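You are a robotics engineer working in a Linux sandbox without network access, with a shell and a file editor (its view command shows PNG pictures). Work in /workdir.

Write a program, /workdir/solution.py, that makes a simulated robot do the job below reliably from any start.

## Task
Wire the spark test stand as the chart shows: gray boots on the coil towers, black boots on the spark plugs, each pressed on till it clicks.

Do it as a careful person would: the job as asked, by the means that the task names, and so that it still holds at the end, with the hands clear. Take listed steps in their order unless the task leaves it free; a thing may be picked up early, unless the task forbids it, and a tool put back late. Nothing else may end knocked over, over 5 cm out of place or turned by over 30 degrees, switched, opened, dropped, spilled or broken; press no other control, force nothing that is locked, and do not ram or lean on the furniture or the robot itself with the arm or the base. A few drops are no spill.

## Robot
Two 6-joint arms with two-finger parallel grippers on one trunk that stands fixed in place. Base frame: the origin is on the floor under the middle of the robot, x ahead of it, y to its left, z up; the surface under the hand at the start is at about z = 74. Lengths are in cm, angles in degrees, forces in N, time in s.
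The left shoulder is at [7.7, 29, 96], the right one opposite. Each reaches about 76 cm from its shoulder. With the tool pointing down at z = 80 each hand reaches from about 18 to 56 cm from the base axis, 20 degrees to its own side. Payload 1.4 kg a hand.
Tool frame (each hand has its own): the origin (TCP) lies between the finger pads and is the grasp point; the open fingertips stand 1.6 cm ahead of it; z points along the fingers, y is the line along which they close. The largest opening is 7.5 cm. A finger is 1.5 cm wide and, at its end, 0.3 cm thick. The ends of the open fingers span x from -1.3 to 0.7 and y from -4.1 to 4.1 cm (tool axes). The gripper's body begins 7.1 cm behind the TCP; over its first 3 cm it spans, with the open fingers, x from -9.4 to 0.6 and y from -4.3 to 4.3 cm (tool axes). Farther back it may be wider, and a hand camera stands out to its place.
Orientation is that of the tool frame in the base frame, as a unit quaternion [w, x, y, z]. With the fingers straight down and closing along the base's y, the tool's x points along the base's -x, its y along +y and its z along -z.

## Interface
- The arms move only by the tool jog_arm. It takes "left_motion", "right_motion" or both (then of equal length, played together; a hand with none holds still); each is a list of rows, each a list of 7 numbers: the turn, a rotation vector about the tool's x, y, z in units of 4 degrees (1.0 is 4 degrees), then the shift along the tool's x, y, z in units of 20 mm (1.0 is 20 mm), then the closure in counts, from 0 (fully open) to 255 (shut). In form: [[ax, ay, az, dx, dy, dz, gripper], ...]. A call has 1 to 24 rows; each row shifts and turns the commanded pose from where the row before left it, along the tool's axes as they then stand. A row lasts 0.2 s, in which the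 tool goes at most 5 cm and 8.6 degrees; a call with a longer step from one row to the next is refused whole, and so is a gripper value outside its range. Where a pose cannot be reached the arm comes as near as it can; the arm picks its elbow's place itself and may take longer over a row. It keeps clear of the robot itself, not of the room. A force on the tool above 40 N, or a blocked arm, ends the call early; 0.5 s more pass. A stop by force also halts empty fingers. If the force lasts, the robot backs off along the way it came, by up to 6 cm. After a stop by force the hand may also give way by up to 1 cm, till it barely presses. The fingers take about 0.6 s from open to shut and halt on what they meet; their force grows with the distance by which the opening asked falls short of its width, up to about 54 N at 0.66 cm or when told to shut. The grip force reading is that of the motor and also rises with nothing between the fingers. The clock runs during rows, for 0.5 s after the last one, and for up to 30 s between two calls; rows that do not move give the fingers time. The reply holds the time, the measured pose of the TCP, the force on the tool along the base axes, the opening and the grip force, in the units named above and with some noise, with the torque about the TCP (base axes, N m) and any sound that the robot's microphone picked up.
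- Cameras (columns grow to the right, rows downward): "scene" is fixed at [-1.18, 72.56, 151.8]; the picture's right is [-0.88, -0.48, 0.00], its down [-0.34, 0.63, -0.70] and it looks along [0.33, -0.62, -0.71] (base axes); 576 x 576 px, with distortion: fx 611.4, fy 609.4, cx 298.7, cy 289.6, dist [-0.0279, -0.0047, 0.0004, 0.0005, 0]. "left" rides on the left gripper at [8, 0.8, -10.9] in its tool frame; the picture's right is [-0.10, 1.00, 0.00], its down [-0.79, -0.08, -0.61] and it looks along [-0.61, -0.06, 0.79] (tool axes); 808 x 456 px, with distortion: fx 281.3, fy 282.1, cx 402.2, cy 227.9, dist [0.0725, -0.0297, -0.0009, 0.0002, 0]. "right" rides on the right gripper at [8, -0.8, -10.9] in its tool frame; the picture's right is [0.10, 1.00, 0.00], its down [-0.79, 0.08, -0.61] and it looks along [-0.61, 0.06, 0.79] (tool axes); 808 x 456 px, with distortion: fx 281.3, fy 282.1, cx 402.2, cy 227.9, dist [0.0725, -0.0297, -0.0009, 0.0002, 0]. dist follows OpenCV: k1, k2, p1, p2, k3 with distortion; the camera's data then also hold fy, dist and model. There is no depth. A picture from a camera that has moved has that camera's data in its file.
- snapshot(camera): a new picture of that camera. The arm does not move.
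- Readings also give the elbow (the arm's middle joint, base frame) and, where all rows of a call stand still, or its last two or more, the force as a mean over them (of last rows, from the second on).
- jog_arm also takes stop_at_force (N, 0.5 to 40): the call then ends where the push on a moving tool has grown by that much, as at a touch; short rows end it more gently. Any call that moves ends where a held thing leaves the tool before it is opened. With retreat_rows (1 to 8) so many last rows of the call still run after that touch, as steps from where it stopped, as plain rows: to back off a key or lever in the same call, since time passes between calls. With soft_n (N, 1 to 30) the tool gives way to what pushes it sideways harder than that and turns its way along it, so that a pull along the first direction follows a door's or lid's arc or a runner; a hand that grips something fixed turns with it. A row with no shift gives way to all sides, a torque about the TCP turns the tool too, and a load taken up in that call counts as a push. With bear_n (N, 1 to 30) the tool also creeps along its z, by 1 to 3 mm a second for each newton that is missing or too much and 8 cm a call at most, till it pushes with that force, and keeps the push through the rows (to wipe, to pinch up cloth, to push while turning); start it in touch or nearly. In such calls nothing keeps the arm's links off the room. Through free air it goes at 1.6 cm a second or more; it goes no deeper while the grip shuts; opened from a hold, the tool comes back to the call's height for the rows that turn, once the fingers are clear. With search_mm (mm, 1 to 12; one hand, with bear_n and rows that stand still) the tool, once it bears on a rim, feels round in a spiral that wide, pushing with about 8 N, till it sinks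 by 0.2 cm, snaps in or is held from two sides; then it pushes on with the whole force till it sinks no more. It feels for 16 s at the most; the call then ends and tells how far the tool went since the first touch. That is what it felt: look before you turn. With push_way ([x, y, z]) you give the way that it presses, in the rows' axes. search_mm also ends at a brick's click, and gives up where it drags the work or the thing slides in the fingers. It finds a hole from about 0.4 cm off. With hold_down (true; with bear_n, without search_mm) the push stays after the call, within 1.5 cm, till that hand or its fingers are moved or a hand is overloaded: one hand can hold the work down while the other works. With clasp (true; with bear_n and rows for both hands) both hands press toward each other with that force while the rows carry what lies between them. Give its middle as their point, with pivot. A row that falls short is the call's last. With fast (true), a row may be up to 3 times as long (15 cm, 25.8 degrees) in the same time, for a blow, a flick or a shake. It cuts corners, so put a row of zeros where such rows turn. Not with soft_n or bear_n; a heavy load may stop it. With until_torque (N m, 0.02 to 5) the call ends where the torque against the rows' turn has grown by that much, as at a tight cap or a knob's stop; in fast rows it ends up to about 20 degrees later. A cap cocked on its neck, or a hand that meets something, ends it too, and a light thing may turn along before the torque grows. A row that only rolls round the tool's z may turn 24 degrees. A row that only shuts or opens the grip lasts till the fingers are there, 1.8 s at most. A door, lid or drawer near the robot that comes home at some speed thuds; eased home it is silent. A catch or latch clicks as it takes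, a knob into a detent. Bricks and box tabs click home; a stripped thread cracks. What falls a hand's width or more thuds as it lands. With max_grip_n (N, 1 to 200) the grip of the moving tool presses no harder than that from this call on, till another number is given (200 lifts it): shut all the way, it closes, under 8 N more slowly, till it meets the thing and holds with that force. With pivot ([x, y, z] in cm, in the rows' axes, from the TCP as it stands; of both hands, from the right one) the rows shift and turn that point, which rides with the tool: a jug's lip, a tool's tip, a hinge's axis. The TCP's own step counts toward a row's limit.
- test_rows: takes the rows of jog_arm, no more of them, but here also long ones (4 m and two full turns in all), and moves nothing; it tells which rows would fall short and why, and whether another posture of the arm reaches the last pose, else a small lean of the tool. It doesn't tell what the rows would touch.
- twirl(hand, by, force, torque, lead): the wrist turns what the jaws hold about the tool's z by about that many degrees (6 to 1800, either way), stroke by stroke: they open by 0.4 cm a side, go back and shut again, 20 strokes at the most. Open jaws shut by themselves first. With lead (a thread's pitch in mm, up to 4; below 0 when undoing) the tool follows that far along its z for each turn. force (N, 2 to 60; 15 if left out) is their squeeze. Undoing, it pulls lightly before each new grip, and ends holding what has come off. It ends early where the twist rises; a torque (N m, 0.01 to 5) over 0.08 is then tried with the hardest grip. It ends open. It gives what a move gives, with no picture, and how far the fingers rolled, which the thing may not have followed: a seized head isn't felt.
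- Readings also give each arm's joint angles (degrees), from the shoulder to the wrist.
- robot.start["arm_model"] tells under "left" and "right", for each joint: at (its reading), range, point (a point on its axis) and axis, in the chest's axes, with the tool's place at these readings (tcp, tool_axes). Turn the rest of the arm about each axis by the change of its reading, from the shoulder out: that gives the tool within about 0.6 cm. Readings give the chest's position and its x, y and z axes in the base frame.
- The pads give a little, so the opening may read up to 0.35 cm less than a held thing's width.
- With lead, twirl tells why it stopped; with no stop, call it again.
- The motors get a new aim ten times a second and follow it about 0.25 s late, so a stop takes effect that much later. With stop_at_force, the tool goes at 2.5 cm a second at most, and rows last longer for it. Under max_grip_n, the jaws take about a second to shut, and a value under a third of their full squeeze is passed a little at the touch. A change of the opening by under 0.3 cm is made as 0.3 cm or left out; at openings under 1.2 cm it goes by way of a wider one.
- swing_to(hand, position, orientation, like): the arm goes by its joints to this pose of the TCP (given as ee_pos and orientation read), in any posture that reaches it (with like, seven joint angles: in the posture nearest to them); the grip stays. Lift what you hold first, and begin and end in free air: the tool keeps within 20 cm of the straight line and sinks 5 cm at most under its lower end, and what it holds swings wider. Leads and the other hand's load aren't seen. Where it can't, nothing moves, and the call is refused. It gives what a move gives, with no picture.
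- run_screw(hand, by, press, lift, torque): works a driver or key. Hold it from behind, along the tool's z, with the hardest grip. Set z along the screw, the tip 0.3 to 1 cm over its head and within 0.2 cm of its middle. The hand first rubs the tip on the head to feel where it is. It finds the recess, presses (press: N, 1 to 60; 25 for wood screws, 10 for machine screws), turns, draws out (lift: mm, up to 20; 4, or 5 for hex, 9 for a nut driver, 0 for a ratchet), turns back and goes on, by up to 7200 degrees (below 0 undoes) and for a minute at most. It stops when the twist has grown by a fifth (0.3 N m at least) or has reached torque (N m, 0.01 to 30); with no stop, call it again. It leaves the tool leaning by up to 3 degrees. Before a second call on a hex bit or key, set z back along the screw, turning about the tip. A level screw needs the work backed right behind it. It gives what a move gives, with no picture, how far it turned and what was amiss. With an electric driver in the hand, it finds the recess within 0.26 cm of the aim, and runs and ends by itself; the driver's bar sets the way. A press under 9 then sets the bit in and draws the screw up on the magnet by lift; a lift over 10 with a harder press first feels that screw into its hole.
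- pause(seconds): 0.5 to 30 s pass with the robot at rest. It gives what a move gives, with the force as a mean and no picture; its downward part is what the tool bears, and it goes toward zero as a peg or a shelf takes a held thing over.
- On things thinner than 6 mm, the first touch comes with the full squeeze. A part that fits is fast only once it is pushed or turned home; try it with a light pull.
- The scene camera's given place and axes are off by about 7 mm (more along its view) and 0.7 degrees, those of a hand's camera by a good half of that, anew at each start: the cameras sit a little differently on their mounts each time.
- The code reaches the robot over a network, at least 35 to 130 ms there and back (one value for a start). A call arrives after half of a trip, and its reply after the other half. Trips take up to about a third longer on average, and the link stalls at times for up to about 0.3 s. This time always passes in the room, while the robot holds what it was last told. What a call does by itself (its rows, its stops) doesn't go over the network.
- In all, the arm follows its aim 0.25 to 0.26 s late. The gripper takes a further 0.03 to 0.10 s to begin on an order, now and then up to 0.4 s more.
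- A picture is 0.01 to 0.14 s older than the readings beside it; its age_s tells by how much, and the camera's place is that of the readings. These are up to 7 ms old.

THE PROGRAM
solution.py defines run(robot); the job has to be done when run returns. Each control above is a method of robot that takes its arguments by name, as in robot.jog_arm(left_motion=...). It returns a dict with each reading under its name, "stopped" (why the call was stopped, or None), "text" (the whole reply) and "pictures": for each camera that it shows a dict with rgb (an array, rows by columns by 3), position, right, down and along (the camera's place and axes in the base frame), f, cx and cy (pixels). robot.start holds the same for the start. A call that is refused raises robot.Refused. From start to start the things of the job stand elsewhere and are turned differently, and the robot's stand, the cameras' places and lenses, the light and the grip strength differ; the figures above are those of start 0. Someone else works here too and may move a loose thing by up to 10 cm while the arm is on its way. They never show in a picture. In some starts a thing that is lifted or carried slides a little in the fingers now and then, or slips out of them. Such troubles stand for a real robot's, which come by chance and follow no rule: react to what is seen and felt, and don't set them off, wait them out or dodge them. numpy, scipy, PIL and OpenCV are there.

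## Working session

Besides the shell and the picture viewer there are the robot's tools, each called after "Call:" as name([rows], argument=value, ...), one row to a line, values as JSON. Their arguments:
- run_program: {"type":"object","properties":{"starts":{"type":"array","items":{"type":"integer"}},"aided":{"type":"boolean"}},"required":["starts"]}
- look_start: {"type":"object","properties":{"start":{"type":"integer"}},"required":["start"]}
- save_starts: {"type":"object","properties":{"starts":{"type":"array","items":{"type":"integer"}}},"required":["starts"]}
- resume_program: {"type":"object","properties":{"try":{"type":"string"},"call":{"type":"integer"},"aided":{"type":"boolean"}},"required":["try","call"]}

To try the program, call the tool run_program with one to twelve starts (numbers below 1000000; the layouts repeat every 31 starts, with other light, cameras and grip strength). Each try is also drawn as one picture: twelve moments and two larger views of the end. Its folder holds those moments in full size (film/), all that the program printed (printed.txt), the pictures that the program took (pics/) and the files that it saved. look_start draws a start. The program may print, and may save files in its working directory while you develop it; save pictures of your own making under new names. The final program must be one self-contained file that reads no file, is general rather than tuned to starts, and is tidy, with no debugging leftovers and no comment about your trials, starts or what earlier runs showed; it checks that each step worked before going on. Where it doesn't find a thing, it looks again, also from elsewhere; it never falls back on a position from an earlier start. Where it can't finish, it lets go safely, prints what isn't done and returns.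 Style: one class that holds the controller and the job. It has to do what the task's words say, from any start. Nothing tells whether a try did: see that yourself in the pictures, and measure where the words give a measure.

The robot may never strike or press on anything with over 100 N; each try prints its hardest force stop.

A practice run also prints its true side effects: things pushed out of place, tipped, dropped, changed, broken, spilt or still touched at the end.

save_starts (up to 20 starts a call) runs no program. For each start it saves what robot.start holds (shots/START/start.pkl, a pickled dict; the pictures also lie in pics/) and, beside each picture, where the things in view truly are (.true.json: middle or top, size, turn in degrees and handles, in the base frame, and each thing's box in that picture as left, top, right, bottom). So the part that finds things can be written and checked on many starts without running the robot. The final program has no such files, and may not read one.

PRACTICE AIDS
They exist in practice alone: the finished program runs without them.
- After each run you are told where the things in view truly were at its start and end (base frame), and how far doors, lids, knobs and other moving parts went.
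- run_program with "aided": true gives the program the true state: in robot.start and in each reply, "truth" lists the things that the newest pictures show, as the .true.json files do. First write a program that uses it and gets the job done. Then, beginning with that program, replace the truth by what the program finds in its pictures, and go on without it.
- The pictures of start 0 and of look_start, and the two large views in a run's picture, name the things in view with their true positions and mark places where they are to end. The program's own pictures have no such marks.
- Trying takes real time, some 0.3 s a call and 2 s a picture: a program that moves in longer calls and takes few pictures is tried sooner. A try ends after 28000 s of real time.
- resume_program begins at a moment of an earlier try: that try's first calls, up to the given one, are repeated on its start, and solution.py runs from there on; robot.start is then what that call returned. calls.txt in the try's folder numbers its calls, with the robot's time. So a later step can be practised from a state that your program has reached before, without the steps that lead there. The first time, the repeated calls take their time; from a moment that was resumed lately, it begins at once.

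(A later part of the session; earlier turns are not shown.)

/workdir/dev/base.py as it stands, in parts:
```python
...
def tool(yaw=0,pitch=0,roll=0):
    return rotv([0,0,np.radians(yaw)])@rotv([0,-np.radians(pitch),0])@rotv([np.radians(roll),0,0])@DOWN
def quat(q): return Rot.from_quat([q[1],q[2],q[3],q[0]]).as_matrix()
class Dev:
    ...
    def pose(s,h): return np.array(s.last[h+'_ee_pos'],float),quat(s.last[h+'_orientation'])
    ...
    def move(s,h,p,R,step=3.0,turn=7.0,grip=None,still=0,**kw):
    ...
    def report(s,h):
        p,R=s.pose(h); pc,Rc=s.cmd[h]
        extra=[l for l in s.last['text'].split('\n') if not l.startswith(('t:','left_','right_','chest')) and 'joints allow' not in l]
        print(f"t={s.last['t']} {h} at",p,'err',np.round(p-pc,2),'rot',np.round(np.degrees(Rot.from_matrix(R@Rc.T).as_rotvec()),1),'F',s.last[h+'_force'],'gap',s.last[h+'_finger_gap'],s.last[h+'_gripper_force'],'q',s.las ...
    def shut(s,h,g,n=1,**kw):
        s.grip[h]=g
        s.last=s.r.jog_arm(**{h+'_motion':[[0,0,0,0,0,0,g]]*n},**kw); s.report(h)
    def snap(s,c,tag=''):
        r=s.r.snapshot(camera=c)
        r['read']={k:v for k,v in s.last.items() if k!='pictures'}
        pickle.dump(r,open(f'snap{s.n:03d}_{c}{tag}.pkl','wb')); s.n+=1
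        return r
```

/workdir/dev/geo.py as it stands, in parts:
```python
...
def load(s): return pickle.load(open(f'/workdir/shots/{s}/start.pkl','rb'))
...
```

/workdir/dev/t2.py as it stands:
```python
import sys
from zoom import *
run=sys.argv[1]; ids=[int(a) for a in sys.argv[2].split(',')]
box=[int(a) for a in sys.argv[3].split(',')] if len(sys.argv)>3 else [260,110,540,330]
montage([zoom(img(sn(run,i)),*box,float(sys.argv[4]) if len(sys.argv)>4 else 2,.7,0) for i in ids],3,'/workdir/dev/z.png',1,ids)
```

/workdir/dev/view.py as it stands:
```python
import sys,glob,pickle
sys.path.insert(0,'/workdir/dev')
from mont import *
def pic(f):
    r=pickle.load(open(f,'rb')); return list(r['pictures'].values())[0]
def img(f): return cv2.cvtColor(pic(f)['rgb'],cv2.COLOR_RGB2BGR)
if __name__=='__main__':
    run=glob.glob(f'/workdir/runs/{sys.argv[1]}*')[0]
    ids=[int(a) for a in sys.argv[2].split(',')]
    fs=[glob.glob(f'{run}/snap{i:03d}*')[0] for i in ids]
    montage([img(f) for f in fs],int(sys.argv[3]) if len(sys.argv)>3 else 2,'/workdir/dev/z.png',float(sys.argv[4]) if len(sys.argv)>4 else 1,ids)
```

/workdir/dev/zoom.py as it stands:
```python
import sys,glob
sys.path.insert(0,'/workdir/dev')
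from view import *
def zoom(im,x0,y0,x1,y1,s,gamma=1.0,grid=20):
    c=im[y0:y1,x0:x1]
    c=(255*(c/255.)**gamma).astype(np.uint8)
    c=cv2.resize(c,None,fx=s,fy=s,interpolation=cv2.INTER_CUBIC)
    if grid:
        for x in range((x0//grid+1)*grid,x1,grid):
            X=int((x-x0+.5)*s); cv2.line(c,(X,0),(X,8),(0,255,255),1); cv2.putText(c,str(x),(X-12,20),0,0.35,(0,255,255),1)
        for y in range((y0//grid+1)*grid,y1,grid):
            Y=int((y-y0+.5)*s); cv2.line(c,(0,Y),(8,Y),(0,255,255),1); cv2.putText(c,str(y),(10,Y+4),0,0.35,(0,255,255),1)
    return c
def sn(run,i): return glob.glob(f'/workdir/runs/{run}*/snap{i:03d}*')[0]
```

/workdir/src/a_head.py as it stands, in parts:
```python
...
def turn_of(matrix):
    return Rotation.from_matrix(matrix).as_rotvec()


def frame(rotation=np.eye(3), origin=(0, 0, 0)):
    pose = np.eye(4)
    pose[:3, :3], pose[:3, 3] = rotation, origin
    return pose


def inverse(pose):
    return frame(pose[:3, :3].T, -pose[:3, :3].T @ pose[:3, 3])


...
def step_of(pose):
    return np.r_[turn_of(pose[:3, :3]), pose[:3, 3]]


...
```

```bash
cd /workdir; cat > src/c_arm.py <<'E'


# --------------------------------------------------------------- kinematics

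HANDS = {"left": 1, "right": -1}
DOWN = np.diag([-1.0, 1.0, -1.0])
BASE = np.array([6.0, 30.0, 96.0])
WRIST = np.array([-4.42, 0.0, -16.62])
SHOULDER, UPPER_ARM, FOREARM, LINK, CROOK = 2.0, 26.4, 25.22, 7.4, np.radians(13.76)
LIMITS = np.radians([[-148, 173], [-88, 118], [2, 175], [-88, 88], [2, 178], [-118, 118]])


def about(axis, angles):
    """Rotation matrices about a coordinate axis (0, 1 or 2), for any array of angles."""
    angles = np.asarray(angles, float)
    i, j = (axis + 1) % 3, (axis + 2) % 3
    matrices = np.zeros(angles.shape + (3, 3))
    matrices[..., axis, axis] = 1
    matrices[..., i, i] = matrices[..., j, j] = np.cos(angles)
    matrices[..., j, i], matrices[..., i, j] = np.sin(angles), -np.sin(angles)
    return matrices


def attitude(yaw=0.0, pitch=0.0, roll=0.0):
    """Tool axes: fingers down, tipped ahead by pitch, leant about the heading by roll (degrees)."""
    return about(2, np.radians(yaw)) @ about(0, np.radians(roll)) @ about(1, -np.radians(pitch)) @ DOWN


def mirrored(hand, poses):
    """The right arm is the mirror image of the left one."""
    flip = np.array([1, HANDS[hand], 1, 1])
    return poses * flip * flip[:, None]


def joints_for(hand, poses):
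    """Joint angles for tool poses, and how far (rad) they stay from a limit; negative out of reach."""
    poses = mirrored(hand, poses)
    wrist = poses[..., :3, 3] + poses[..., :3, :3] @ WRIST - BASE
    azimuth = np.arctan2(wrist[..., 1], wrist[..., 0])
    local = about(2, -azimuth) @ poses[..., :3, :3] @ DOWN
    dip = np.arctan2(local[..., 0, 2], local[..., 2, 2])
    out = np.hypot(wrist[..., 0], wrist[..., 1]) - SHOULDER + LINK * np.sin(dip)
    up = wrist[..., 2] + LINK * np.cos(dip)
    cosine = (out ** 2 + up ** 2 - UPPER_ARM ** 2 - FOREARM ** 2) / (2 * UPPER_ARM * FOREARM)
    bend = np.arccos(np.clip(cosine, -1, 1))
    lift = np.arctan2(out, up) - np.arctan2(FOREARM * np.sin(bend), UPPER_ARM + FOREARM * np.cos(bend))
    joints = np.stack([-azimuth, lift, bend + CROOK, np.pi + dip - lift - bend - CROOK,
                       np.arccos(np.clip(local[..., 1, 2], -1, 1)),
                       np.arctan2(local[..., 1, 0], local[..., 1, 1])], axis=-1)
    room = np.minimum(joints - LIMITS[:, 0], LIMITS[:, 1] - joints).min(axis=-1)
    return joints, np.minimum(room, 3 * (0.97 - cosine))


def chain(hand, joints):
    """Tool pose for joint angles, with each joint's axis and a point on it."""
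    heading = about(2, -joints[0])
    slopes = np.cumsum(joints[1:4]) - [0, CROOK, 0]
    links = np.array([UPPER_ARM, FOREARM, LINK])[:, None] * np.stack([np.sin(slopes), 0 * slopes, np.cos(slopes)], 1)
    knees = BASE + np.cumsum(np.vstack([SHOULDER * X, links]), axis=0) @ heading.T
    dipped = heading @ about(1, slopes[2] - np.pi)
    leant = dipped @ about(0, joints[4] - np.pi / 2)
    axes = leant @ about(2, joints[5]) @ DOWN
    flip = np.array([1, HANDS[hand], 1])
    spins = np.array([-Z, heading[:, 1], heading[:, 1], heading[:, 1], dipped[:, 0], leant[:, 2]])
    return (mirrored(hand, frame(axes, knees[3] - axes @ WRIST)), spins * flip * HANDS[hand],
            np.vstack([BASE, knees, knees[3]]) * flip)
E
cat > dev/lib.py <<'E'
import sys; sys.path.insert(0,'/workdir/dev')
import glob,pickle,time
from zoom import zoom,sn,pic,img,montage
from base import quat
for _f in sorted(glob.glob('/workdir/src/[a-w]_*.py')): exec(compile(open(_f).read(),_f,'exec'))
np.set_printoptions(precision=2,suppress=True,linewidth=200)
def rpose(r,h): return frame(quat(r[h+'_orientation']),r[h+'_ee_pos'])
E
cat > dev/t3.py <<'E'
from lib import *
for f in sorted(glob.glob('/workdir/runs/004*/snap*'))[::2]:
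    r=pickle.load(open(f,'rb'))['read']
    for h in HANDS:
        q=np.delete(r[h+'_joint angles'],2); T=rpose(r,h)
        print(h,np.degrees(joints_for(h,T)[0])-q,step_of(inverse(T)@chain(h,np.radians(q))[0])*[57,57,57,1,1,1])
# jacobian check
for h in HANDS:
    q=np.radians([30,20,100,20,80,30.]); T,A,P=chain(h,q)
    for i in range(6):
        T2=chain(h,q+1e-4*np.eye(6)[i])[0]; print(np.abs((T2[:3,3]-T[:3,3])/1e-4-np.cross(A[i],T[:3,3]-P[i])).max().round(2),end=' ')
print()
import re
for l in open('/workdir/runs/006_start1/printed.txt'):
    m=re.match(r't=\S+ left at \[(.*?)\] err \[(.*?)\].* F \[(.*?)\].* q \[(.*?)\]',l)
    if m:
        p,e,F,q=[np.array([float(x) for x in g.replace(',',' ').split()]) for g in m.groups()]; q=np.radians(np.delete(q,2))
        qc=joints_for('left',frame(attitude(0,30),p-e))[0]; T,A,P=chain('left',q)
        J=np.cross(A,p-P)/100
        print(F,'dq',np.degrees(q-qc),'tau',J@F, J@[-12.79,1.7,6.79])
E
cd dev; python3 t3.py
```

```text
Traceback (most recent call last):
  File "/workdir/dev/t3.py", line 3, in <module>
    r=pickle.load(open(f,'rb'))['read']
      ~~~~~~~~~~~~~~~~~~~~~~~~~^^^^^^^^
KeyError: 'read'
```

```bash
cd /workdir/dev; sed -i 's/runs\/004\*/runs\/005*/' t3.py; python3 t3.py
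```

```text
left [-0.    0.    0.01 -0.02  0.01  0.1 ] [ 0.01 -0.01  0.1  -0.01  0.01 -0.  ]
right [-0.02  0.11 -0.12  0.02  0.    0.06] [-0.01 -0.01 -0.08  0.05  0.   -0.01]
left [-0.05 -0.03  0.03 -0.08 -0.02  0.04] [ 0.08  0.04  0.05 -0.01 -0.03  0.02]
right [-0.02  0.12 -0.1  -0.01  0.    0.06] [-0.01 -0.01 -0.08  0.04  0.   -0.02]
left [ 0.    0.01 -0.05  0.01  0.05 -0.  ] [ 0.05 -0.04 -0.02  0.   -0.03  0.01]
right [-0.01  0.1  -0.08 -0.01  0.01  0.07] [-0.01 -0.01 -0.08  0.03 -0.   -0.02]
left [ 0.05 -0.04  0.09 -0.07 -0.02 -0.01] [-0.02  0.02 -0.06  0.01  0.04 -0.03]
right [-0.01  0.1  -0.08 -0.01  0.01  0.07] [-0.01 -0.01 -0.08  0.03 -0.   -0.02]
left [ 0.05 -0.04  0.09 -0.07 -0.02 -0.01] [-0.02  0.02 -0.06  0.01  0.04 -0.03]
right [-0.01  0.1  -0.08 -0.01  0.01  0.07] [-0.01 -0.01 -0.08  0.03 -0.   -0.02]
left [ 0.09 -0.05  0.01 -0.09  0.05  0.08] [ 0.08 -0.   -0.05  0.05 -0.01 -0.  ]
right [-0.01  0.12 -0.07 -0.03 -0.01 -0.04] [ 0.01 -0.02  0.03  0.03 -0.   -0.03]
left [-0.07  0.    0.05 -0.04 -0.08 -0.04] [-0.01 -0.07  0.01 -0.01 -0.02 -0.03]
right [-0.02  0.09 -0.04 -0.03 -0.01 -0.05] [ 0.01 -0.02  0.03  0.02  0.01 -0.02]
left [-0.07  0.    0.05 -0.04 -0.08 -0.04] [-0.01 -0.07  0.01 -0.01 -0.02 -0.03]
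right [-0.02  0.09 -0.04 -0.03 -0.01 -0.05] [ 0.01 -0.02  0.03  0.02  0.01 -0.02]
left [ 0.    0.01  0.   -0.09  0.02 -0.04] [-0.04  0.06 -0.02  0.02  0.02 -0.01]
right [-0.02  0.09 -0.04 -0.03 -0.01 -0.05] [ 0.01 -0.02  0.03  0.02  0.01 -0.02]
left [-0.02  0.12 -0.13  0.06  0.13  0.09] [ 0.14  0.05  0.09  0.04 -0.01 -0.04]
right [-0.02  0.09 -0.04 -0.03 -0.01 -0.05] [ 0.01 -0.02  0.03  0.02  0.01 -0.02]
left [-0.02  0.12 -0.13  0.06  0.13  0.09] [ 0.14  0.05  0.09  0.04 -0.01 -0.04]
right [-0.02  0.09 -0.04 -0.03 -0.01 -0.05] [ 0.01 -0.02  0.03  0.02  0.01 -0.02]
left [ 0.01 -0.05  0.06 -0.18 -0.04  0.06] [-0.13  0.11  0.1   0.03  0.05  0.01]
right [-0.02  0.09 -0.04 -0.03 -0.01 -0.05] [ 0.01 -0.02  0.03  0.02  0.01 -0.02]
0.0 0.0 0.0 0.0 0.0 0.0 0.0 0.0 0.0 0.0 0.0 0.0 
[-1.2  1.2 -0.2] dq [-0.05 -0.26  0.27 -0.19 -0.    0.22] tau [-0.12  0.36  0.74  0.41  0.04 -0.05] [ 2.32 -0.62  2.79  2.12 -0.81 -0.08]
[-2.5  1.5  0.4] dq [-0.04 -0.15  0.28 -0.28 -0.03  0.31] tau [ 0.07  0.35  1.07  0.65 -0.02 -0.07] [ 2.31 -0.62  2.79  2.13 -0.81 -0.08]
[-3.8  0.2  0.8] dq [-0.04 -0.25  0.3  -0.18  0.03  0.29] tau [ 0.78  0.23  1.06  0.67 -0.31 -0.01] [ 2.3  -0.64  2.79  2.14 -0.79 -0.08]
[-2.1  0.7  0.6] dq [-0.05 -0.36  0.23 -0.19 -0.01  0.26] tau [ 0.24  0.13  0.69  0.45 -0.08 -0.03] [ 2.29 -0.66  2.78  2.15 -0.78 -0.07]
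[-2.3  0.6  1.1] dq [ 0.03 -0.26  0.37 -0.11 -0.05  0.33] tau [ 0.31 -0.04  0.6   0.44 -0.1  -0.03] [ 2.29 -0.66  2.79  2.16 -0.78 -0.07]
[-4.2  2.3  1.2] dq [ 0.11 -0.08  0.02  1.26 -0.49  0.29] tau [ 0.17  0.37  1.61  1.04 -0.04 -0.1 ] [ 2.29 -0.65  2.81  2.2  -0.79 -0.08]
[-6.1  1.   1.9] dq [ 0.18 -0.19  0.18  1.72 -0.84  0.44] tau [ 1.02  0.23  1.73  1.18 -0.38 -0.04] [ 2.28 -0.63  2.84  2.24 -0.8  -0.08]
[-7.6  2.6  2.9] dq [ 0.14 -0.31  0.26  2.57 -1.68  0.39] tau [ 0.82  0.23  2.36  1.64 -0.29 -0.11] [ 2.28 -0.62  2.86  2.28 -0.81 -0.07]
[-9.2  0.4  3.6] dq [ 0.2  -0.24  0.04  3.7  -2.03  0.43] tau [ 1.91 -0.03  2.19  1.62 -0.73 -0.02] [ 2.27 -0.61  2.88  2.32 -0.82 -0.07]
[-9.2  1.   4.4] dq [ 0.25 -0.36  0.04  4.43 -2.68  0.36] tau [ 1.7  -0.27  2.15  1.69 -0.64 -0.03] [ 2.26 -0.59  2.9   2.36 -0.83 -0.06]
[-11.9  -0.2   5.4] dq [ 0.3  -0.2  -0.06  5.45 -3.04  0.39] tau [ 2.7  -0.37  2.52  2.03 -1.05  0.01] [ 2.26 -0.58  2.92  2.4  -0.84 -0.07]
```

```bash
cd /workdir; cat > dev/e5.py <<'E'
K=np.array([400,600,600,24,15,10.])
def pressed(h,T,point,F):
    q=joints_for(h,T)[0]; _,A,P=chain(h,q)
    return chain(h,q+(np.cross(A,point-P)/100)@F/K)[0]
def run(robot):
    d=Dev(robot)
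    R=tool(0,30); d.cmd['left']=(np.array([37.5,7.6,78.7]),R); d.grip['left']=255
    d.move('left',[38.8,8.15,78.7],R,still=2); d.snap('left')
    for x,f in [(39.4,0),(39.9,2),(40.4,4),(40.8,6),(41.1,8),(41.3,11),(41.4,14),(41.5,17),(41.6,20),(41.6,24),(41.6,28)]:
        T=frame(R,[x,8.15,78.7]); C=pressed('left',T,T[:3,3]+[1,0,-1],X*f)
        d.move('left',C[:3,3],C[:3,:3],still=2)
        print('   ',x,f,'rot err',np.round(np.degrees(turn_of(d.pose('left')[1]@R.T)),1),d.last['left_mean force'])
        if f in (6,14): d.snap('left')
        if 'click' in d.last['text'] or d.last['stopped']: break
    print(d.last['text'])
    d.snap('left')
    p=d.pose('left')[0]
    d.move('left',p,R,still=2)
    d.shut('left',150); d.snap('left')
    d.move('left',p+[-3,0,5],R,still=2); d.snap('left')
E
cat src/a_head.py src/c_arm.py dev/base.py dev/e5.py > solution.py
```

```text
(no output)
```

Call:
resume_program(try="005_start1", call=33)

```text
start 1: the program ran to its end; ended at 44 s after 21 calls; force stops 0; side effects: none; picture: runs/008_start1/film.png
truly, at the start (base frame, cm): red ignition lead middle [38.1, 23.1, 74.5]; gray boot middle [34.6, 13.7, 75.0], turned 18.0 degrees; black boot middle [38.9, 12.6, 74.9], turned 98.0 degrees; red ignition lead middle [38.6, -36.0, 74.5]; gray boot middle [32.9, -28.1, 75.0], turned 51.0 degrees; black boot middle [36.5, -25.5, 74.9], turned 58.0 degrees; red ignition lead middle [47.1, 30.9, 74.5]; gray boot middle [42.9, 21.7, 75.0], turned 14.0 degrees; black boot middle [47.2, 20.3, 74.9], turned 95.0 degrees; red ignition lead middle [46.8, -44.2, 74.5]; gray boot middle [41.9, -35.4, 75.0], turned -168.0 degrees; black boot middle [46.0, -33.7, 74.9], turned 35.0 degrees; red ignition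 lead middle [63.7, 14.8, 75.0]; gray boot middle [58.9, 6.7, 75.1], turned 1.0 degrees; black boot middle [62.6, 4.2, 74.9], turned 17.0 degrees; red ignition lead middle [59.1, -28.8, 74.5]
truly, at the end (base frame, cm): red ignition lead middle [30.2, 9.9, 75.5]; gray boot middle [40.8, 8.0, 77.8], turned 109.0 degrees; black boot middle [38.9, 16.8, 74.9], turned 113.0 degrees; red ignition lead middle [38.6, -36.0, 74.5]; gray boot middle [32.9, -28.1, 75.0], turned 51.0 degrees; black boot middle [36.5, -25.5, 74.9], turned 58.0 degrees; red ignition lead middle [47.1, 30.9, 74.5]; gray boot middle [42.9, 21.7, 75.0], turned 14.0 degrees; black boot middle [47.2, 20.3, 74.9], turned 95.0 degrees; red ignition lead middle [46.8, -44.2, 74.5]; gray boot middle [41.9, -35.4, 75.0], turned -168.0 degrees; black boot middle [46.0, -33.7, 74.9], turned 35.0 degrees; red ignition lead middle [63.7, 14.8, 75.0]; gray boot middle [58.9, 6.7, 75.1], turned 1.0 degrees; black boot middle [62.6, 4.2, 74.9], turned 17.0 degrees; red ignition lead middle [59.1, -28.8, 74.5]
 4.21]
t=34.6 left at [41.07  8.34 78.77] err [-3.64  0.39 -1.48] rot [ 1.   8.9 -2.7] F [-12.2, -4.2, 6.7] gap 1.91 53.2 q [35.4, 30.8, 0.0, 113.9, 10.7, 106.9, 31.7] None []
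    41.4 14 rot err [0.3 0.5 0.1] [-11.21, -3.52, 5.43]
t=35.8 left at [41.14  8.33 78.81] err [-4.35  0.4  -1.83] rot [ 1.  10.7 -3. ] F [-17.6, -0.7, 2.1] gap 1.91 53.1 q [35.3, 30.9, 0.0, 113.6, 11.0, 106.9, 31.9] None []
    41.5 17 rot err [0.2 0.5 0.4] [-16.6, -0.4, 1.02]
t=37.0 left at [41.53  8.29 78.86] err [-4.73  0.36 -2.19] rot [ 0.8 12.2 -3.5] F [-12.8, -0.9, -0.3] gap 1.91 53.0 q [35.0, 31.2, 0.0, 113.1, 10.7, 106.8, 31.9] None ['heard: snap']
    41.6 20 rot err [-0.1  0.2  0.7] [-14.04, -1.06, -0.45]
t=38.2 left at [41.63  8.31 78.86] err [-5.5   0.38 -2.76] rot [ 1.1 14.4 -4.5] F [-18.3, -0.3, 2.4] gap 1.91 52.2 q [34.9, 31.3, 0.0, 113.0, 10.7, 106.8, 31.9] None []
    41.6 24 rot err [-0.1  0.1  0.7] [-18.06, -0.34, 2.8]
t=39.3 left at [41.72  8.35 78.91] err [-6.26  0.4  -3.31] rot [ 1.2 16.7 -5.3] F [-24.3, 1.5, -1.5] gap 1.91 53.3 q [34.8, 31.3, 0.0, 112.9, 10.7, 106.9, 32.0] None []
    41.6 28 rot err [-0.1 -0.   0.9] [-18.95, -3.34, 2.14]
t: 39.3
left_ee_pos: [41.72, 8.35, 78.91]
left_orientation: [0.259, -0.008, 0.966, 0.001]
left_force: [-24.3, 1.5, -1.5]
left_mean force: [-18.95, -3.34, 2.14]
left_moment: [0.02, 0.1, 0.03]
left_finger_gap: 1.91
left_gripper_force: 53.3
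left_joint angles: [34.8, 31.3, 0.0, 112.9, 10.7, 106.9, 32.0]
left_elbow: [18.89, 21.01, 118.6]
right_ee_pos: [29.96, -17.84, 87.97]
right_orientation: [0.171, -0.17, 0.97, 0.034]
right_force: [0.6, 0.1, -0.4]
right_mean force: [0.05, -0.22, 0.11]
right_moment: [0.05, -0.03, -0.01]
right_finger_gap: 7.5
right_gripper_force: 0.0
right_joint angles: [27.0, -5.0, 0.0, 132.7, 32.3, 92.0, 6.8]
right_elbow: [5.72, -30.1, 122.29]
left joints allow a turn about the tool's z of: [150.0, -80.0]
chest position: [-0.03, -0.01, 95.99]
chest axes: [[1.0, 0.0, 0.0004], [0.0, 1.0, 0.0001], [-0.0004, -0.0001, 1.0]]
t=41.0 left at [41.26  8.25 78.81] err [-0.46 -0.1  -0.1 ] rot [-0.9  1.2 -0.1] F [2.5, -3.6, -3.8] gap 1.91 53.3 q [34.7, 30.9, 0.0, 113.5, 10.8, 105.2, 31.4] None []
t=42.3 left at [41.26  8.22 78.8 ] err [-0.46 -0.13 -0.11] rot [-0.8  1.4  0. ] F [-0.7, -0.4, 0.0] gap 3.11 0.0 q [34.6, 31.0, 0.0, 113.3, 11.0, 105.1, 31.5] None []
t=43.8 left at [38.71  8.46 83.86] err [-0.01  0.11 -0.05] rot [-0.1  0.1 -0.3] F [2.8, -2.0, -0.2] gap 3.11 0.1 q [37.3, 20.3, 0.0, 116.0, 19.1, 107.4, 33.3] None []
```

```bash
cd /workdir; head -14 runs/008_start1/printed.txt | cut -c1-200; cd dev; python3 t2.py 008 0,1,2,3,4,5; ls ../runs/008_start1 ../runs/008_start1/film; cat ../runs/008_start1/calls.txt | tail -22
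```

```text
t=26.4 left at [38.71  8.22 78.73] err [-0.09  0.07  0.03] rot [-0.2 -0.   0.3] F [-1.9, 0.6, 0.5] gap 1.87 53.0 q [37.7, 27.6, 0.0, 119.6, 8.3, 107.8, 34.1] None []
t=27.6 left at [39.4   8.17 78.75] err [-0.    0.02  0.05] rot [-0.3 -0.   0.3] F [-3.3, 1.1, -0.1] gap 1.91 53.0 q [37.0, 28.4, 0.0, 118.2, 8.5, 107.5, 33.5] None []
    39.4 0 rot err [-0.3 -0.   0.3] [-3.42, 2.16, 1.04]
t=28.8 left at [39.93  8.2  78.71] err [-0.45  0.09 -0.18] rot [-0.   0.9 -0. ] F [0.4, -1.1, 0.5] gap 1.91 53.0 q [36.6, 29.1, 0.0, 117.2, 8.6, 107.5, 33.0] None []
    39.9 2 rot err [-0.1 -0.3  0.3] [-2.06, 0.23, -0.12]
t=29.9 left at [40.22  8.25 78.73] err [-1.14  0.18 -0.36] rot [ 0.2  2.8 -0.6] F [-8.7, 1.3, 1.9] gap 1.91 53.0 q [36.1, 29.7, 0.0, 116.0, 9.6, 107.0, 32.5] None []
    40.4 4 rot err [0.1 0.3 0.1] [-8.54, 1.9, 2.49]
t=31.1 left at [40.66  8.25 78.72] err [-1.58  0.21 -0.59] rot [ 0.3  3.6 -0.9] F [-7.5, 1.1, -0.3] gap 1.91 52.4 q [35.9, 30.1, 0.0, 115.4, 9.5, 107.2, 32.2] None []
    40.8 6 rot err [ 0.1 -0.   0.3] [-7.5, 0.86, 0.23]
t=32.3 left at [40.82  8.24 78.73] err [-2.2   0.23 -0.8 ] rot [ 0.7  5.2 -1.3] F [-9.4, 0.5, 2.6] gap 1.91 52.2 q [35.7, 30.6, 0.0, 114.4, 10.6, 107.2, 32.1] None []
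    41.1 8 rot err [0.4 0.3 0.2] [-10.76, 1.27, 1.64]
t=33.5 left at [40.95  8.31 78.76] err [-2.97  0.33 -1.12] rot [ 0.6  7.2 -1.9] F [-13.7, 0.3, 4.9] gap 1.91 52.8 q [35.4, 30.7, 0.0, 114.1, 10.7, 106.8, 32.0] None []
    41.3 11 rot err [0.2 0.6 0.3] [-13.32, -0.02, 4.21]
t=34.6 left at [41.07  8.34 78.77] err [-3.64  0.39 -1.48] rot [ 1.   8.9 -2.7] F [-12.2, -4.2, 6.7] gap 1.91 53.2 q [35.4, 30.8, 0.0, 113.9, 10.7, 106.9, 31.7] None []
../runs/008_start1:
calls.txt
film
film.png
pics
printed.txt
snap000_left.pkl
snap001_left.pkl
snap002_left.pkl
snap003_left.pkl
snap004_left.pkl
snap005_left.pkl
solution.py

../runs/008_start1/film:
00_24s.png
01_24s.png
02_30s.png
03_30s.png
04_30s.png
05_36s.png
06_36s.png
07_41s.png
08_41s.png
09_41s.png
10_44s.png
11_44s.png
33 25.1 s jog_arm
34 26.4 s jog_arm
35 26.4 s snapshot
36 27.6 s jog_arm
37 28.8 s jog_arm
38 29.9 s jog_arm
39 31.1 s jog_arm
40 31.1 s snapshot
41 32.3 s jog_arm
42 33.5 s jog_arm
43 34.6 s jog_arm
44 34.7 s snapshot
45 35.8 s jog_arm
46 37.0 s jog_arm
47 38.2 s jog_arm
48 39.3 s jog_arm
49 39.4 s snapshot
50 41.0 s jog_arm
51 42.3 s jog_arm
52 42.4 s snapshot
53 43.8 s jog_arm
54 43.8 s snapshot
```

View /workdir/dev/z.png

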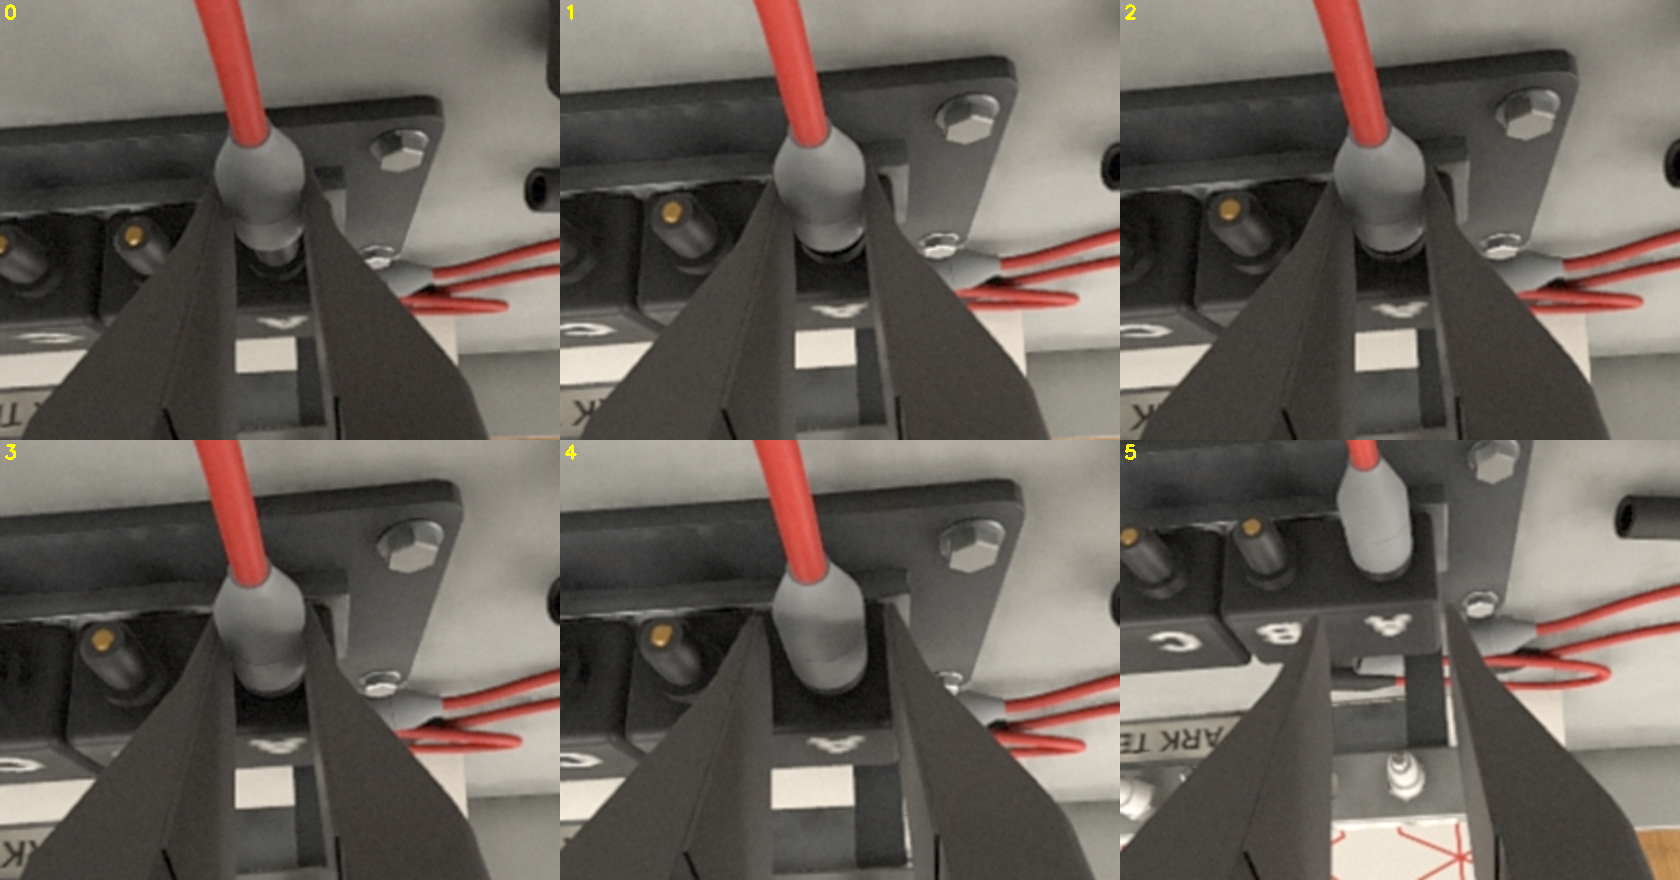

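View /workdir/runs/008_start1/film.png

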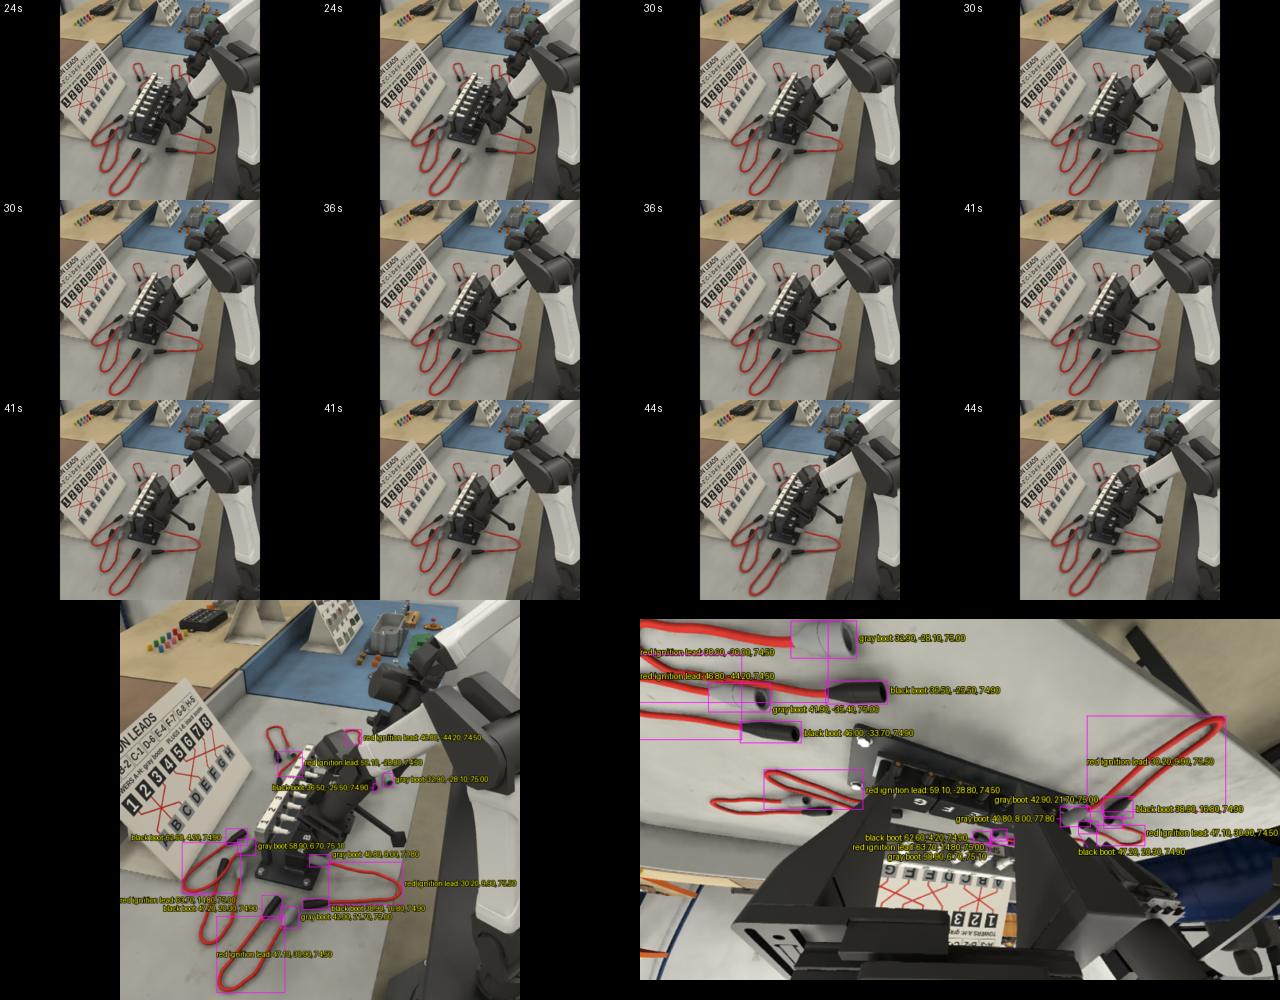

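```bash
cd /workdir; cat > dev/e6.py <<'E'
def run(robot):
    d=Dev(robot); d.grip['left']=150
    R=tool(23,30); B=np.array([38.9,16.9,74.9])
    d.move('left',B+[-2,-1,9],R,still=2); d.snap('left')
    d.move('left',B+[-1,-0.5,4],R,still=2); d.snap('left')
    d.move('left',B+[0,0,1.0],R,step=1,still=2); d.snap('left')
    d.shut('left',255,max_grip_n=20); d.snap('left')
    d.move('left',B+[-4,0,6],R,still=2); d.snap('left')
    d.shut('left',255,n=3,max_grip_n=200); d.snap('left')
    R=tool(0,30)
    d.move('left',[36,10,87],R,still=2); d.snap('left')
    d.move('left',[38,0.2,86],R,still=2); d.snap('left'); d.snap('right'); d.snap('scene')
    d.move('left',[43,0.2,85.3],R,still=2); d.snap('left'); d.snap('right')
E
cat src/a_head.py src/c_arm.py dev/base.py dev/e6.py > solution.py
```

```text
(no output)
```

Call:
resume_program(try="008_start1", call=53)

```text
start 1: the program ran to its end; ended at 60 s after 21 calls; force stops 0; side effects: ht lead b is still touched; picture: runs/009_start1/film.png
truly, at the start (base frame, cm): red ignition lead middle [38.1, 23.1, 74.5]; gray boot middle [34.6, 13.7, 75.0], turned 18.0 degrees; black boot middle [38.9, 12.6, 74.9], turned 98.0 degrees; red ignition lead middle [38.6, -36.0, 74.5]; gray boot middle [32.9, -28.1, 75.0], turned 51.0 degrees; black boot middle [36.5, -25.5, 74.9], turned 58.0 degrees; red ignition lead middle [47.1, 30.9, 74.5]; gray boot middle [42.9, 21.7, 75.0], turned 14.0 degrees; black boot middle [47.2, 20.3, 74.9], turned 95.0 degrees; red ignition lead middle [46.8, -44.2, 74.5]; gray boot middle [41.9, -35.4, 75.0], turned -168.0 degrees; black boot middle [46.0, -33.7, 74.9], turned 35.0 degrees; red ignition lead middle [63.7, 14.8, 75.0]; gray boot middle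 [58.9, 6.7, 75.1], turned 1.0 degrees; black boot middle [62.6, 4.2, 74.9], turned 17.0 degrees; red ignition lead middle [59.1, -28.8, 74.5]
truly, at the end (base frame, cm): red ignition lead middle [32.6, 3.5, 81.0]; gray boot middle [40.8, 8.0, 77.8], turned 103.0 degrees; black boot middle [43.0, 0.3, 84.1], turned 90.0 degrees; red ignition lead middle [38.6, -36.0, 74.5]; gray boot middle [32.9, -28.1, 75.0], turned 51.0 degrees; black boot middle [36.5, -25.5, 74.9], turned 58.0 degrees; red ignition lead middle [47.1, 30.9, 74.5]; gray boot middle [42.9, 21.7, 75.0], turned 14.0 degrees; black boot middle [47.2, 20.3, 74.9], turned 95.0 degrees; red ignition lead middle [46.8, -44.2, 74.5]; gray boot middle [41.9, -35.4, 75.0], turned -168.0 degrees; black boot middle [46.0, -33.7, 74.9], turned 35.0 degrees; red ignition lead middle [63.7, 14.8, 75.0]; gray boot middle [58.9, 6.7, 75.1], turned 1.0 degrees; black boot middle [62.6, 4.2, 74.9], turned 17.0 degrees; red ignition lead middle [59.1, -28.8, 74.5]
t=45.5 left at [36.89 15.67 83.91] err [-0.01 -0.23  0.01] rot [-0.1 -0.1  0. ] F [2.6, -2.7, -1.1] gap 3.11 0.1 q [31.0, 13.1, 0.0, 124.9, 23.3, 113.9, 50.1] None []
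t=47.1 left at [37.81 16.22 79.04] err [-0.09 -0.18  0.14] rot [ 0.2 -0.2  0.5] F [-1.1, -0.9, 0.7] gap 3.11 0.0 q [29.5, 21.3, 0.0, 127.9, 11.4, 113.7, 48.8] None []
t=48.9 left at [38.88 16.78 76.11] err [-0.02 -0.12  0.21] rot [ 0.1 -0.   0.3] F [-2.7, 0.6, 2.1] gap 3.11 0.1 q [27.6, 27.6, 0.0, 127.7, 4.8, 113.0, 46.9] None []
t=50.7 left at [38.92 16.78 76.04] err [ 0.02 -0.12  0.14] rot [0.2 0.1 0.3] F [-1.6, 0.9, 0.7] gap 1.68 15.2 q [27.6, 27.8, 0.0, 127.6, 4.8, 113.0, 46.9] None []
t=53.1 left at [34.91 16.85 80.93] err [ 0.01 -0.05  0.03] rot [-0.  -0.2  0.4] F [-0.4, -0.3, -1.0] gap 1.68 15.8 q [31.1, 13.2, 0.0, 133.5, 14.6, 114.2, 50.6] None []
t=54.3 left at [34.87 16.79 80.93] err [-0.03 -0.11  0.03] rot [-0.  -0.4  0.5] F [0.9, 0.2, -0.9] gap 1.64 53.2 q [31.3, 13.2, 0.0, 133.6, 14.5, 114.4, 50.8] None []
t=56.2 left at [36.23  9.98 87.13] err [ 0.23 -0.02  0.13] rot [ 0.2 -0.5  0.8] F [-0.1, 1.2, -1.9] gap 1.64 52.8 q [38.2, 10.9, 0.0, 120.0, 24.6, 108.7, 34.8] None []
t=58.0 left at [38.13  0.34 86.17] err [0.13 0.14 0.17] rot [ 0.6 -0.1  0.1] F [-0.9, 2.3, -1.1] gap 1.64 53.2 q [47.2, 28.6, 0.0, 97.4, 32.9, 112.0, 43.1] None []
t=59.5 left at [43.    0.43 85.43] err [0.   0.23 0.13] rot [0.6 0.3 0.3] F [-3.9, 2.9, -0.2] gap 1.64 52.8 q [42.4, 36.2, 0.0, 87.1, 34.5, 110.2, 38.5] None []
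```

```bash
cd /workdir/dev; python3 t2.py 009 0,1,2,3,4,5,6,7,10 230,90,570,350 1.7
```

```text
(no output)
```

View /workdir/dev/z.png

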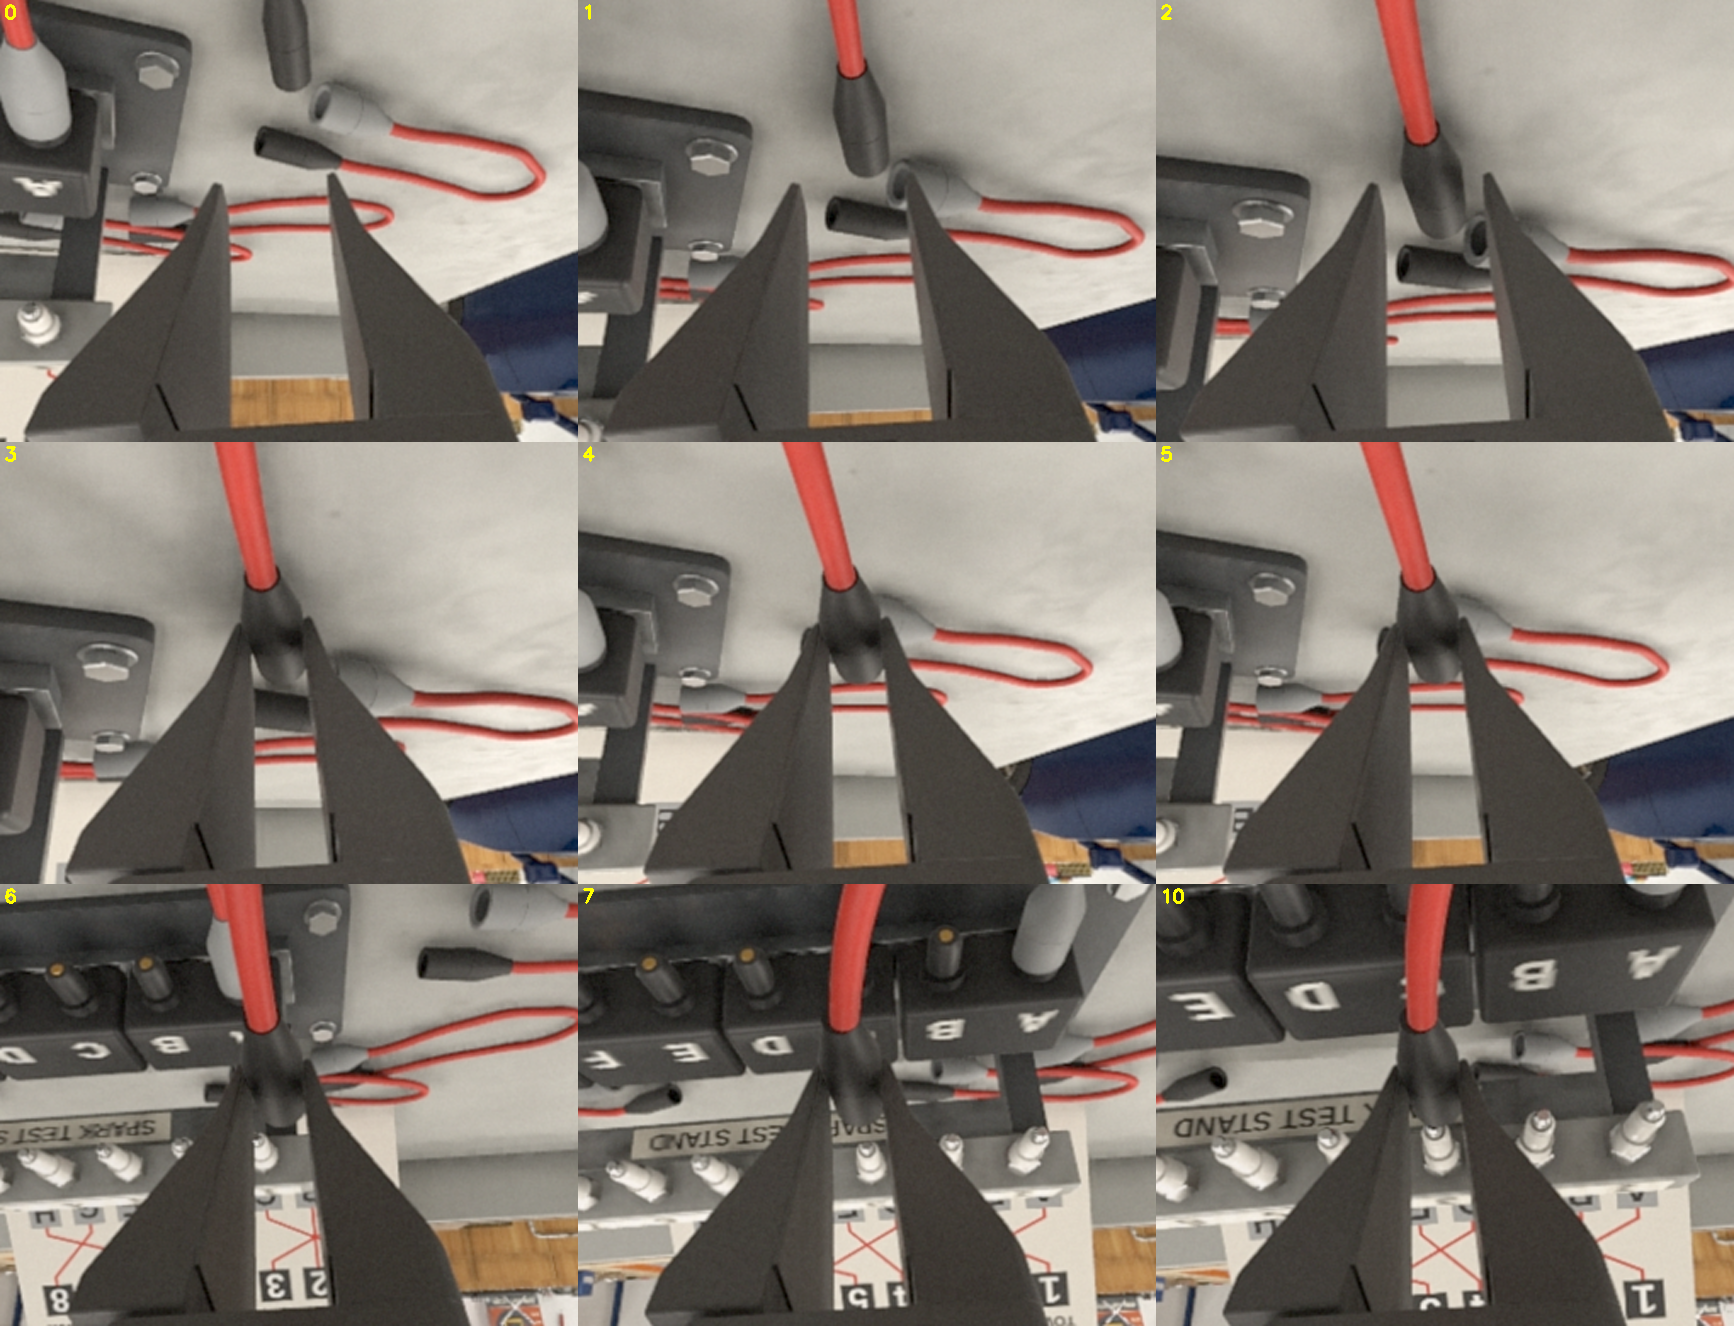

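```bash
cd /workdir; cat > dev/e7.py <<'E'
K=np.array([400,600,600,24,15,10.])
def pressed(h,T,point,F):
    q=joints_for(h,T)[0]; _,A,P=chain(h,q)
    return chain(h,q+(np.cross(A,point-P)/100)@F/K)[0]
def run(robot):
    d=Dev(robot)
    R=tool(0,30); d.cmd['left']=(np.array([43,0.2,85.3]),R); d.grip['left']=255
    for x,f in [(43.6,0),(44.2,0),(44.7,1),(45.2,2),(45.7,2),(46.2,3),(46.6,4),(47,6),(47.3,8),(47.6,11),(47.8,14),(48,17),(48,20),(48.1,24),(48.2,28)]:
        T=frame(R,[x,0.0,85.35]); C=pressed('left',T,T[:3,3]+[1,0,-1],X*f)
        d.move('left',C[:3,3],C[:3,:3],still=2)
        print('   ',x,f,'rot err',np.round(np.degrees(turn_of(d.pose('left')[1]@R.T)),1),d.last['left_mean force'])
        if f in (1,6): d.snap('left')
        if 'snap' in d.last['text'] or d.last['stopped']: break
    d.snap('left')
    p=d.pose('left')[0]
    d.move('left',p,R,still=2)
    d.shut('left',150); d.snap('left')
    d.move('left',p+[-3,0,5],R,still=2); d.snap('left')
    d.move('left',[35,20,95],tool(-30,20),still=2); d.snap('left'); d.snap('right'); d.snap('scene')
E
cat src/a_head.py src/c_arm.py dev/base.py dev/e7.py > solution.py; tail -4 runs/009_start1/calls.txt
```

```text
71 58.2 s snapshot
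72 59.5 s jog_arm
73 59.6 s snapshot
74 59.7 s snapshot
```

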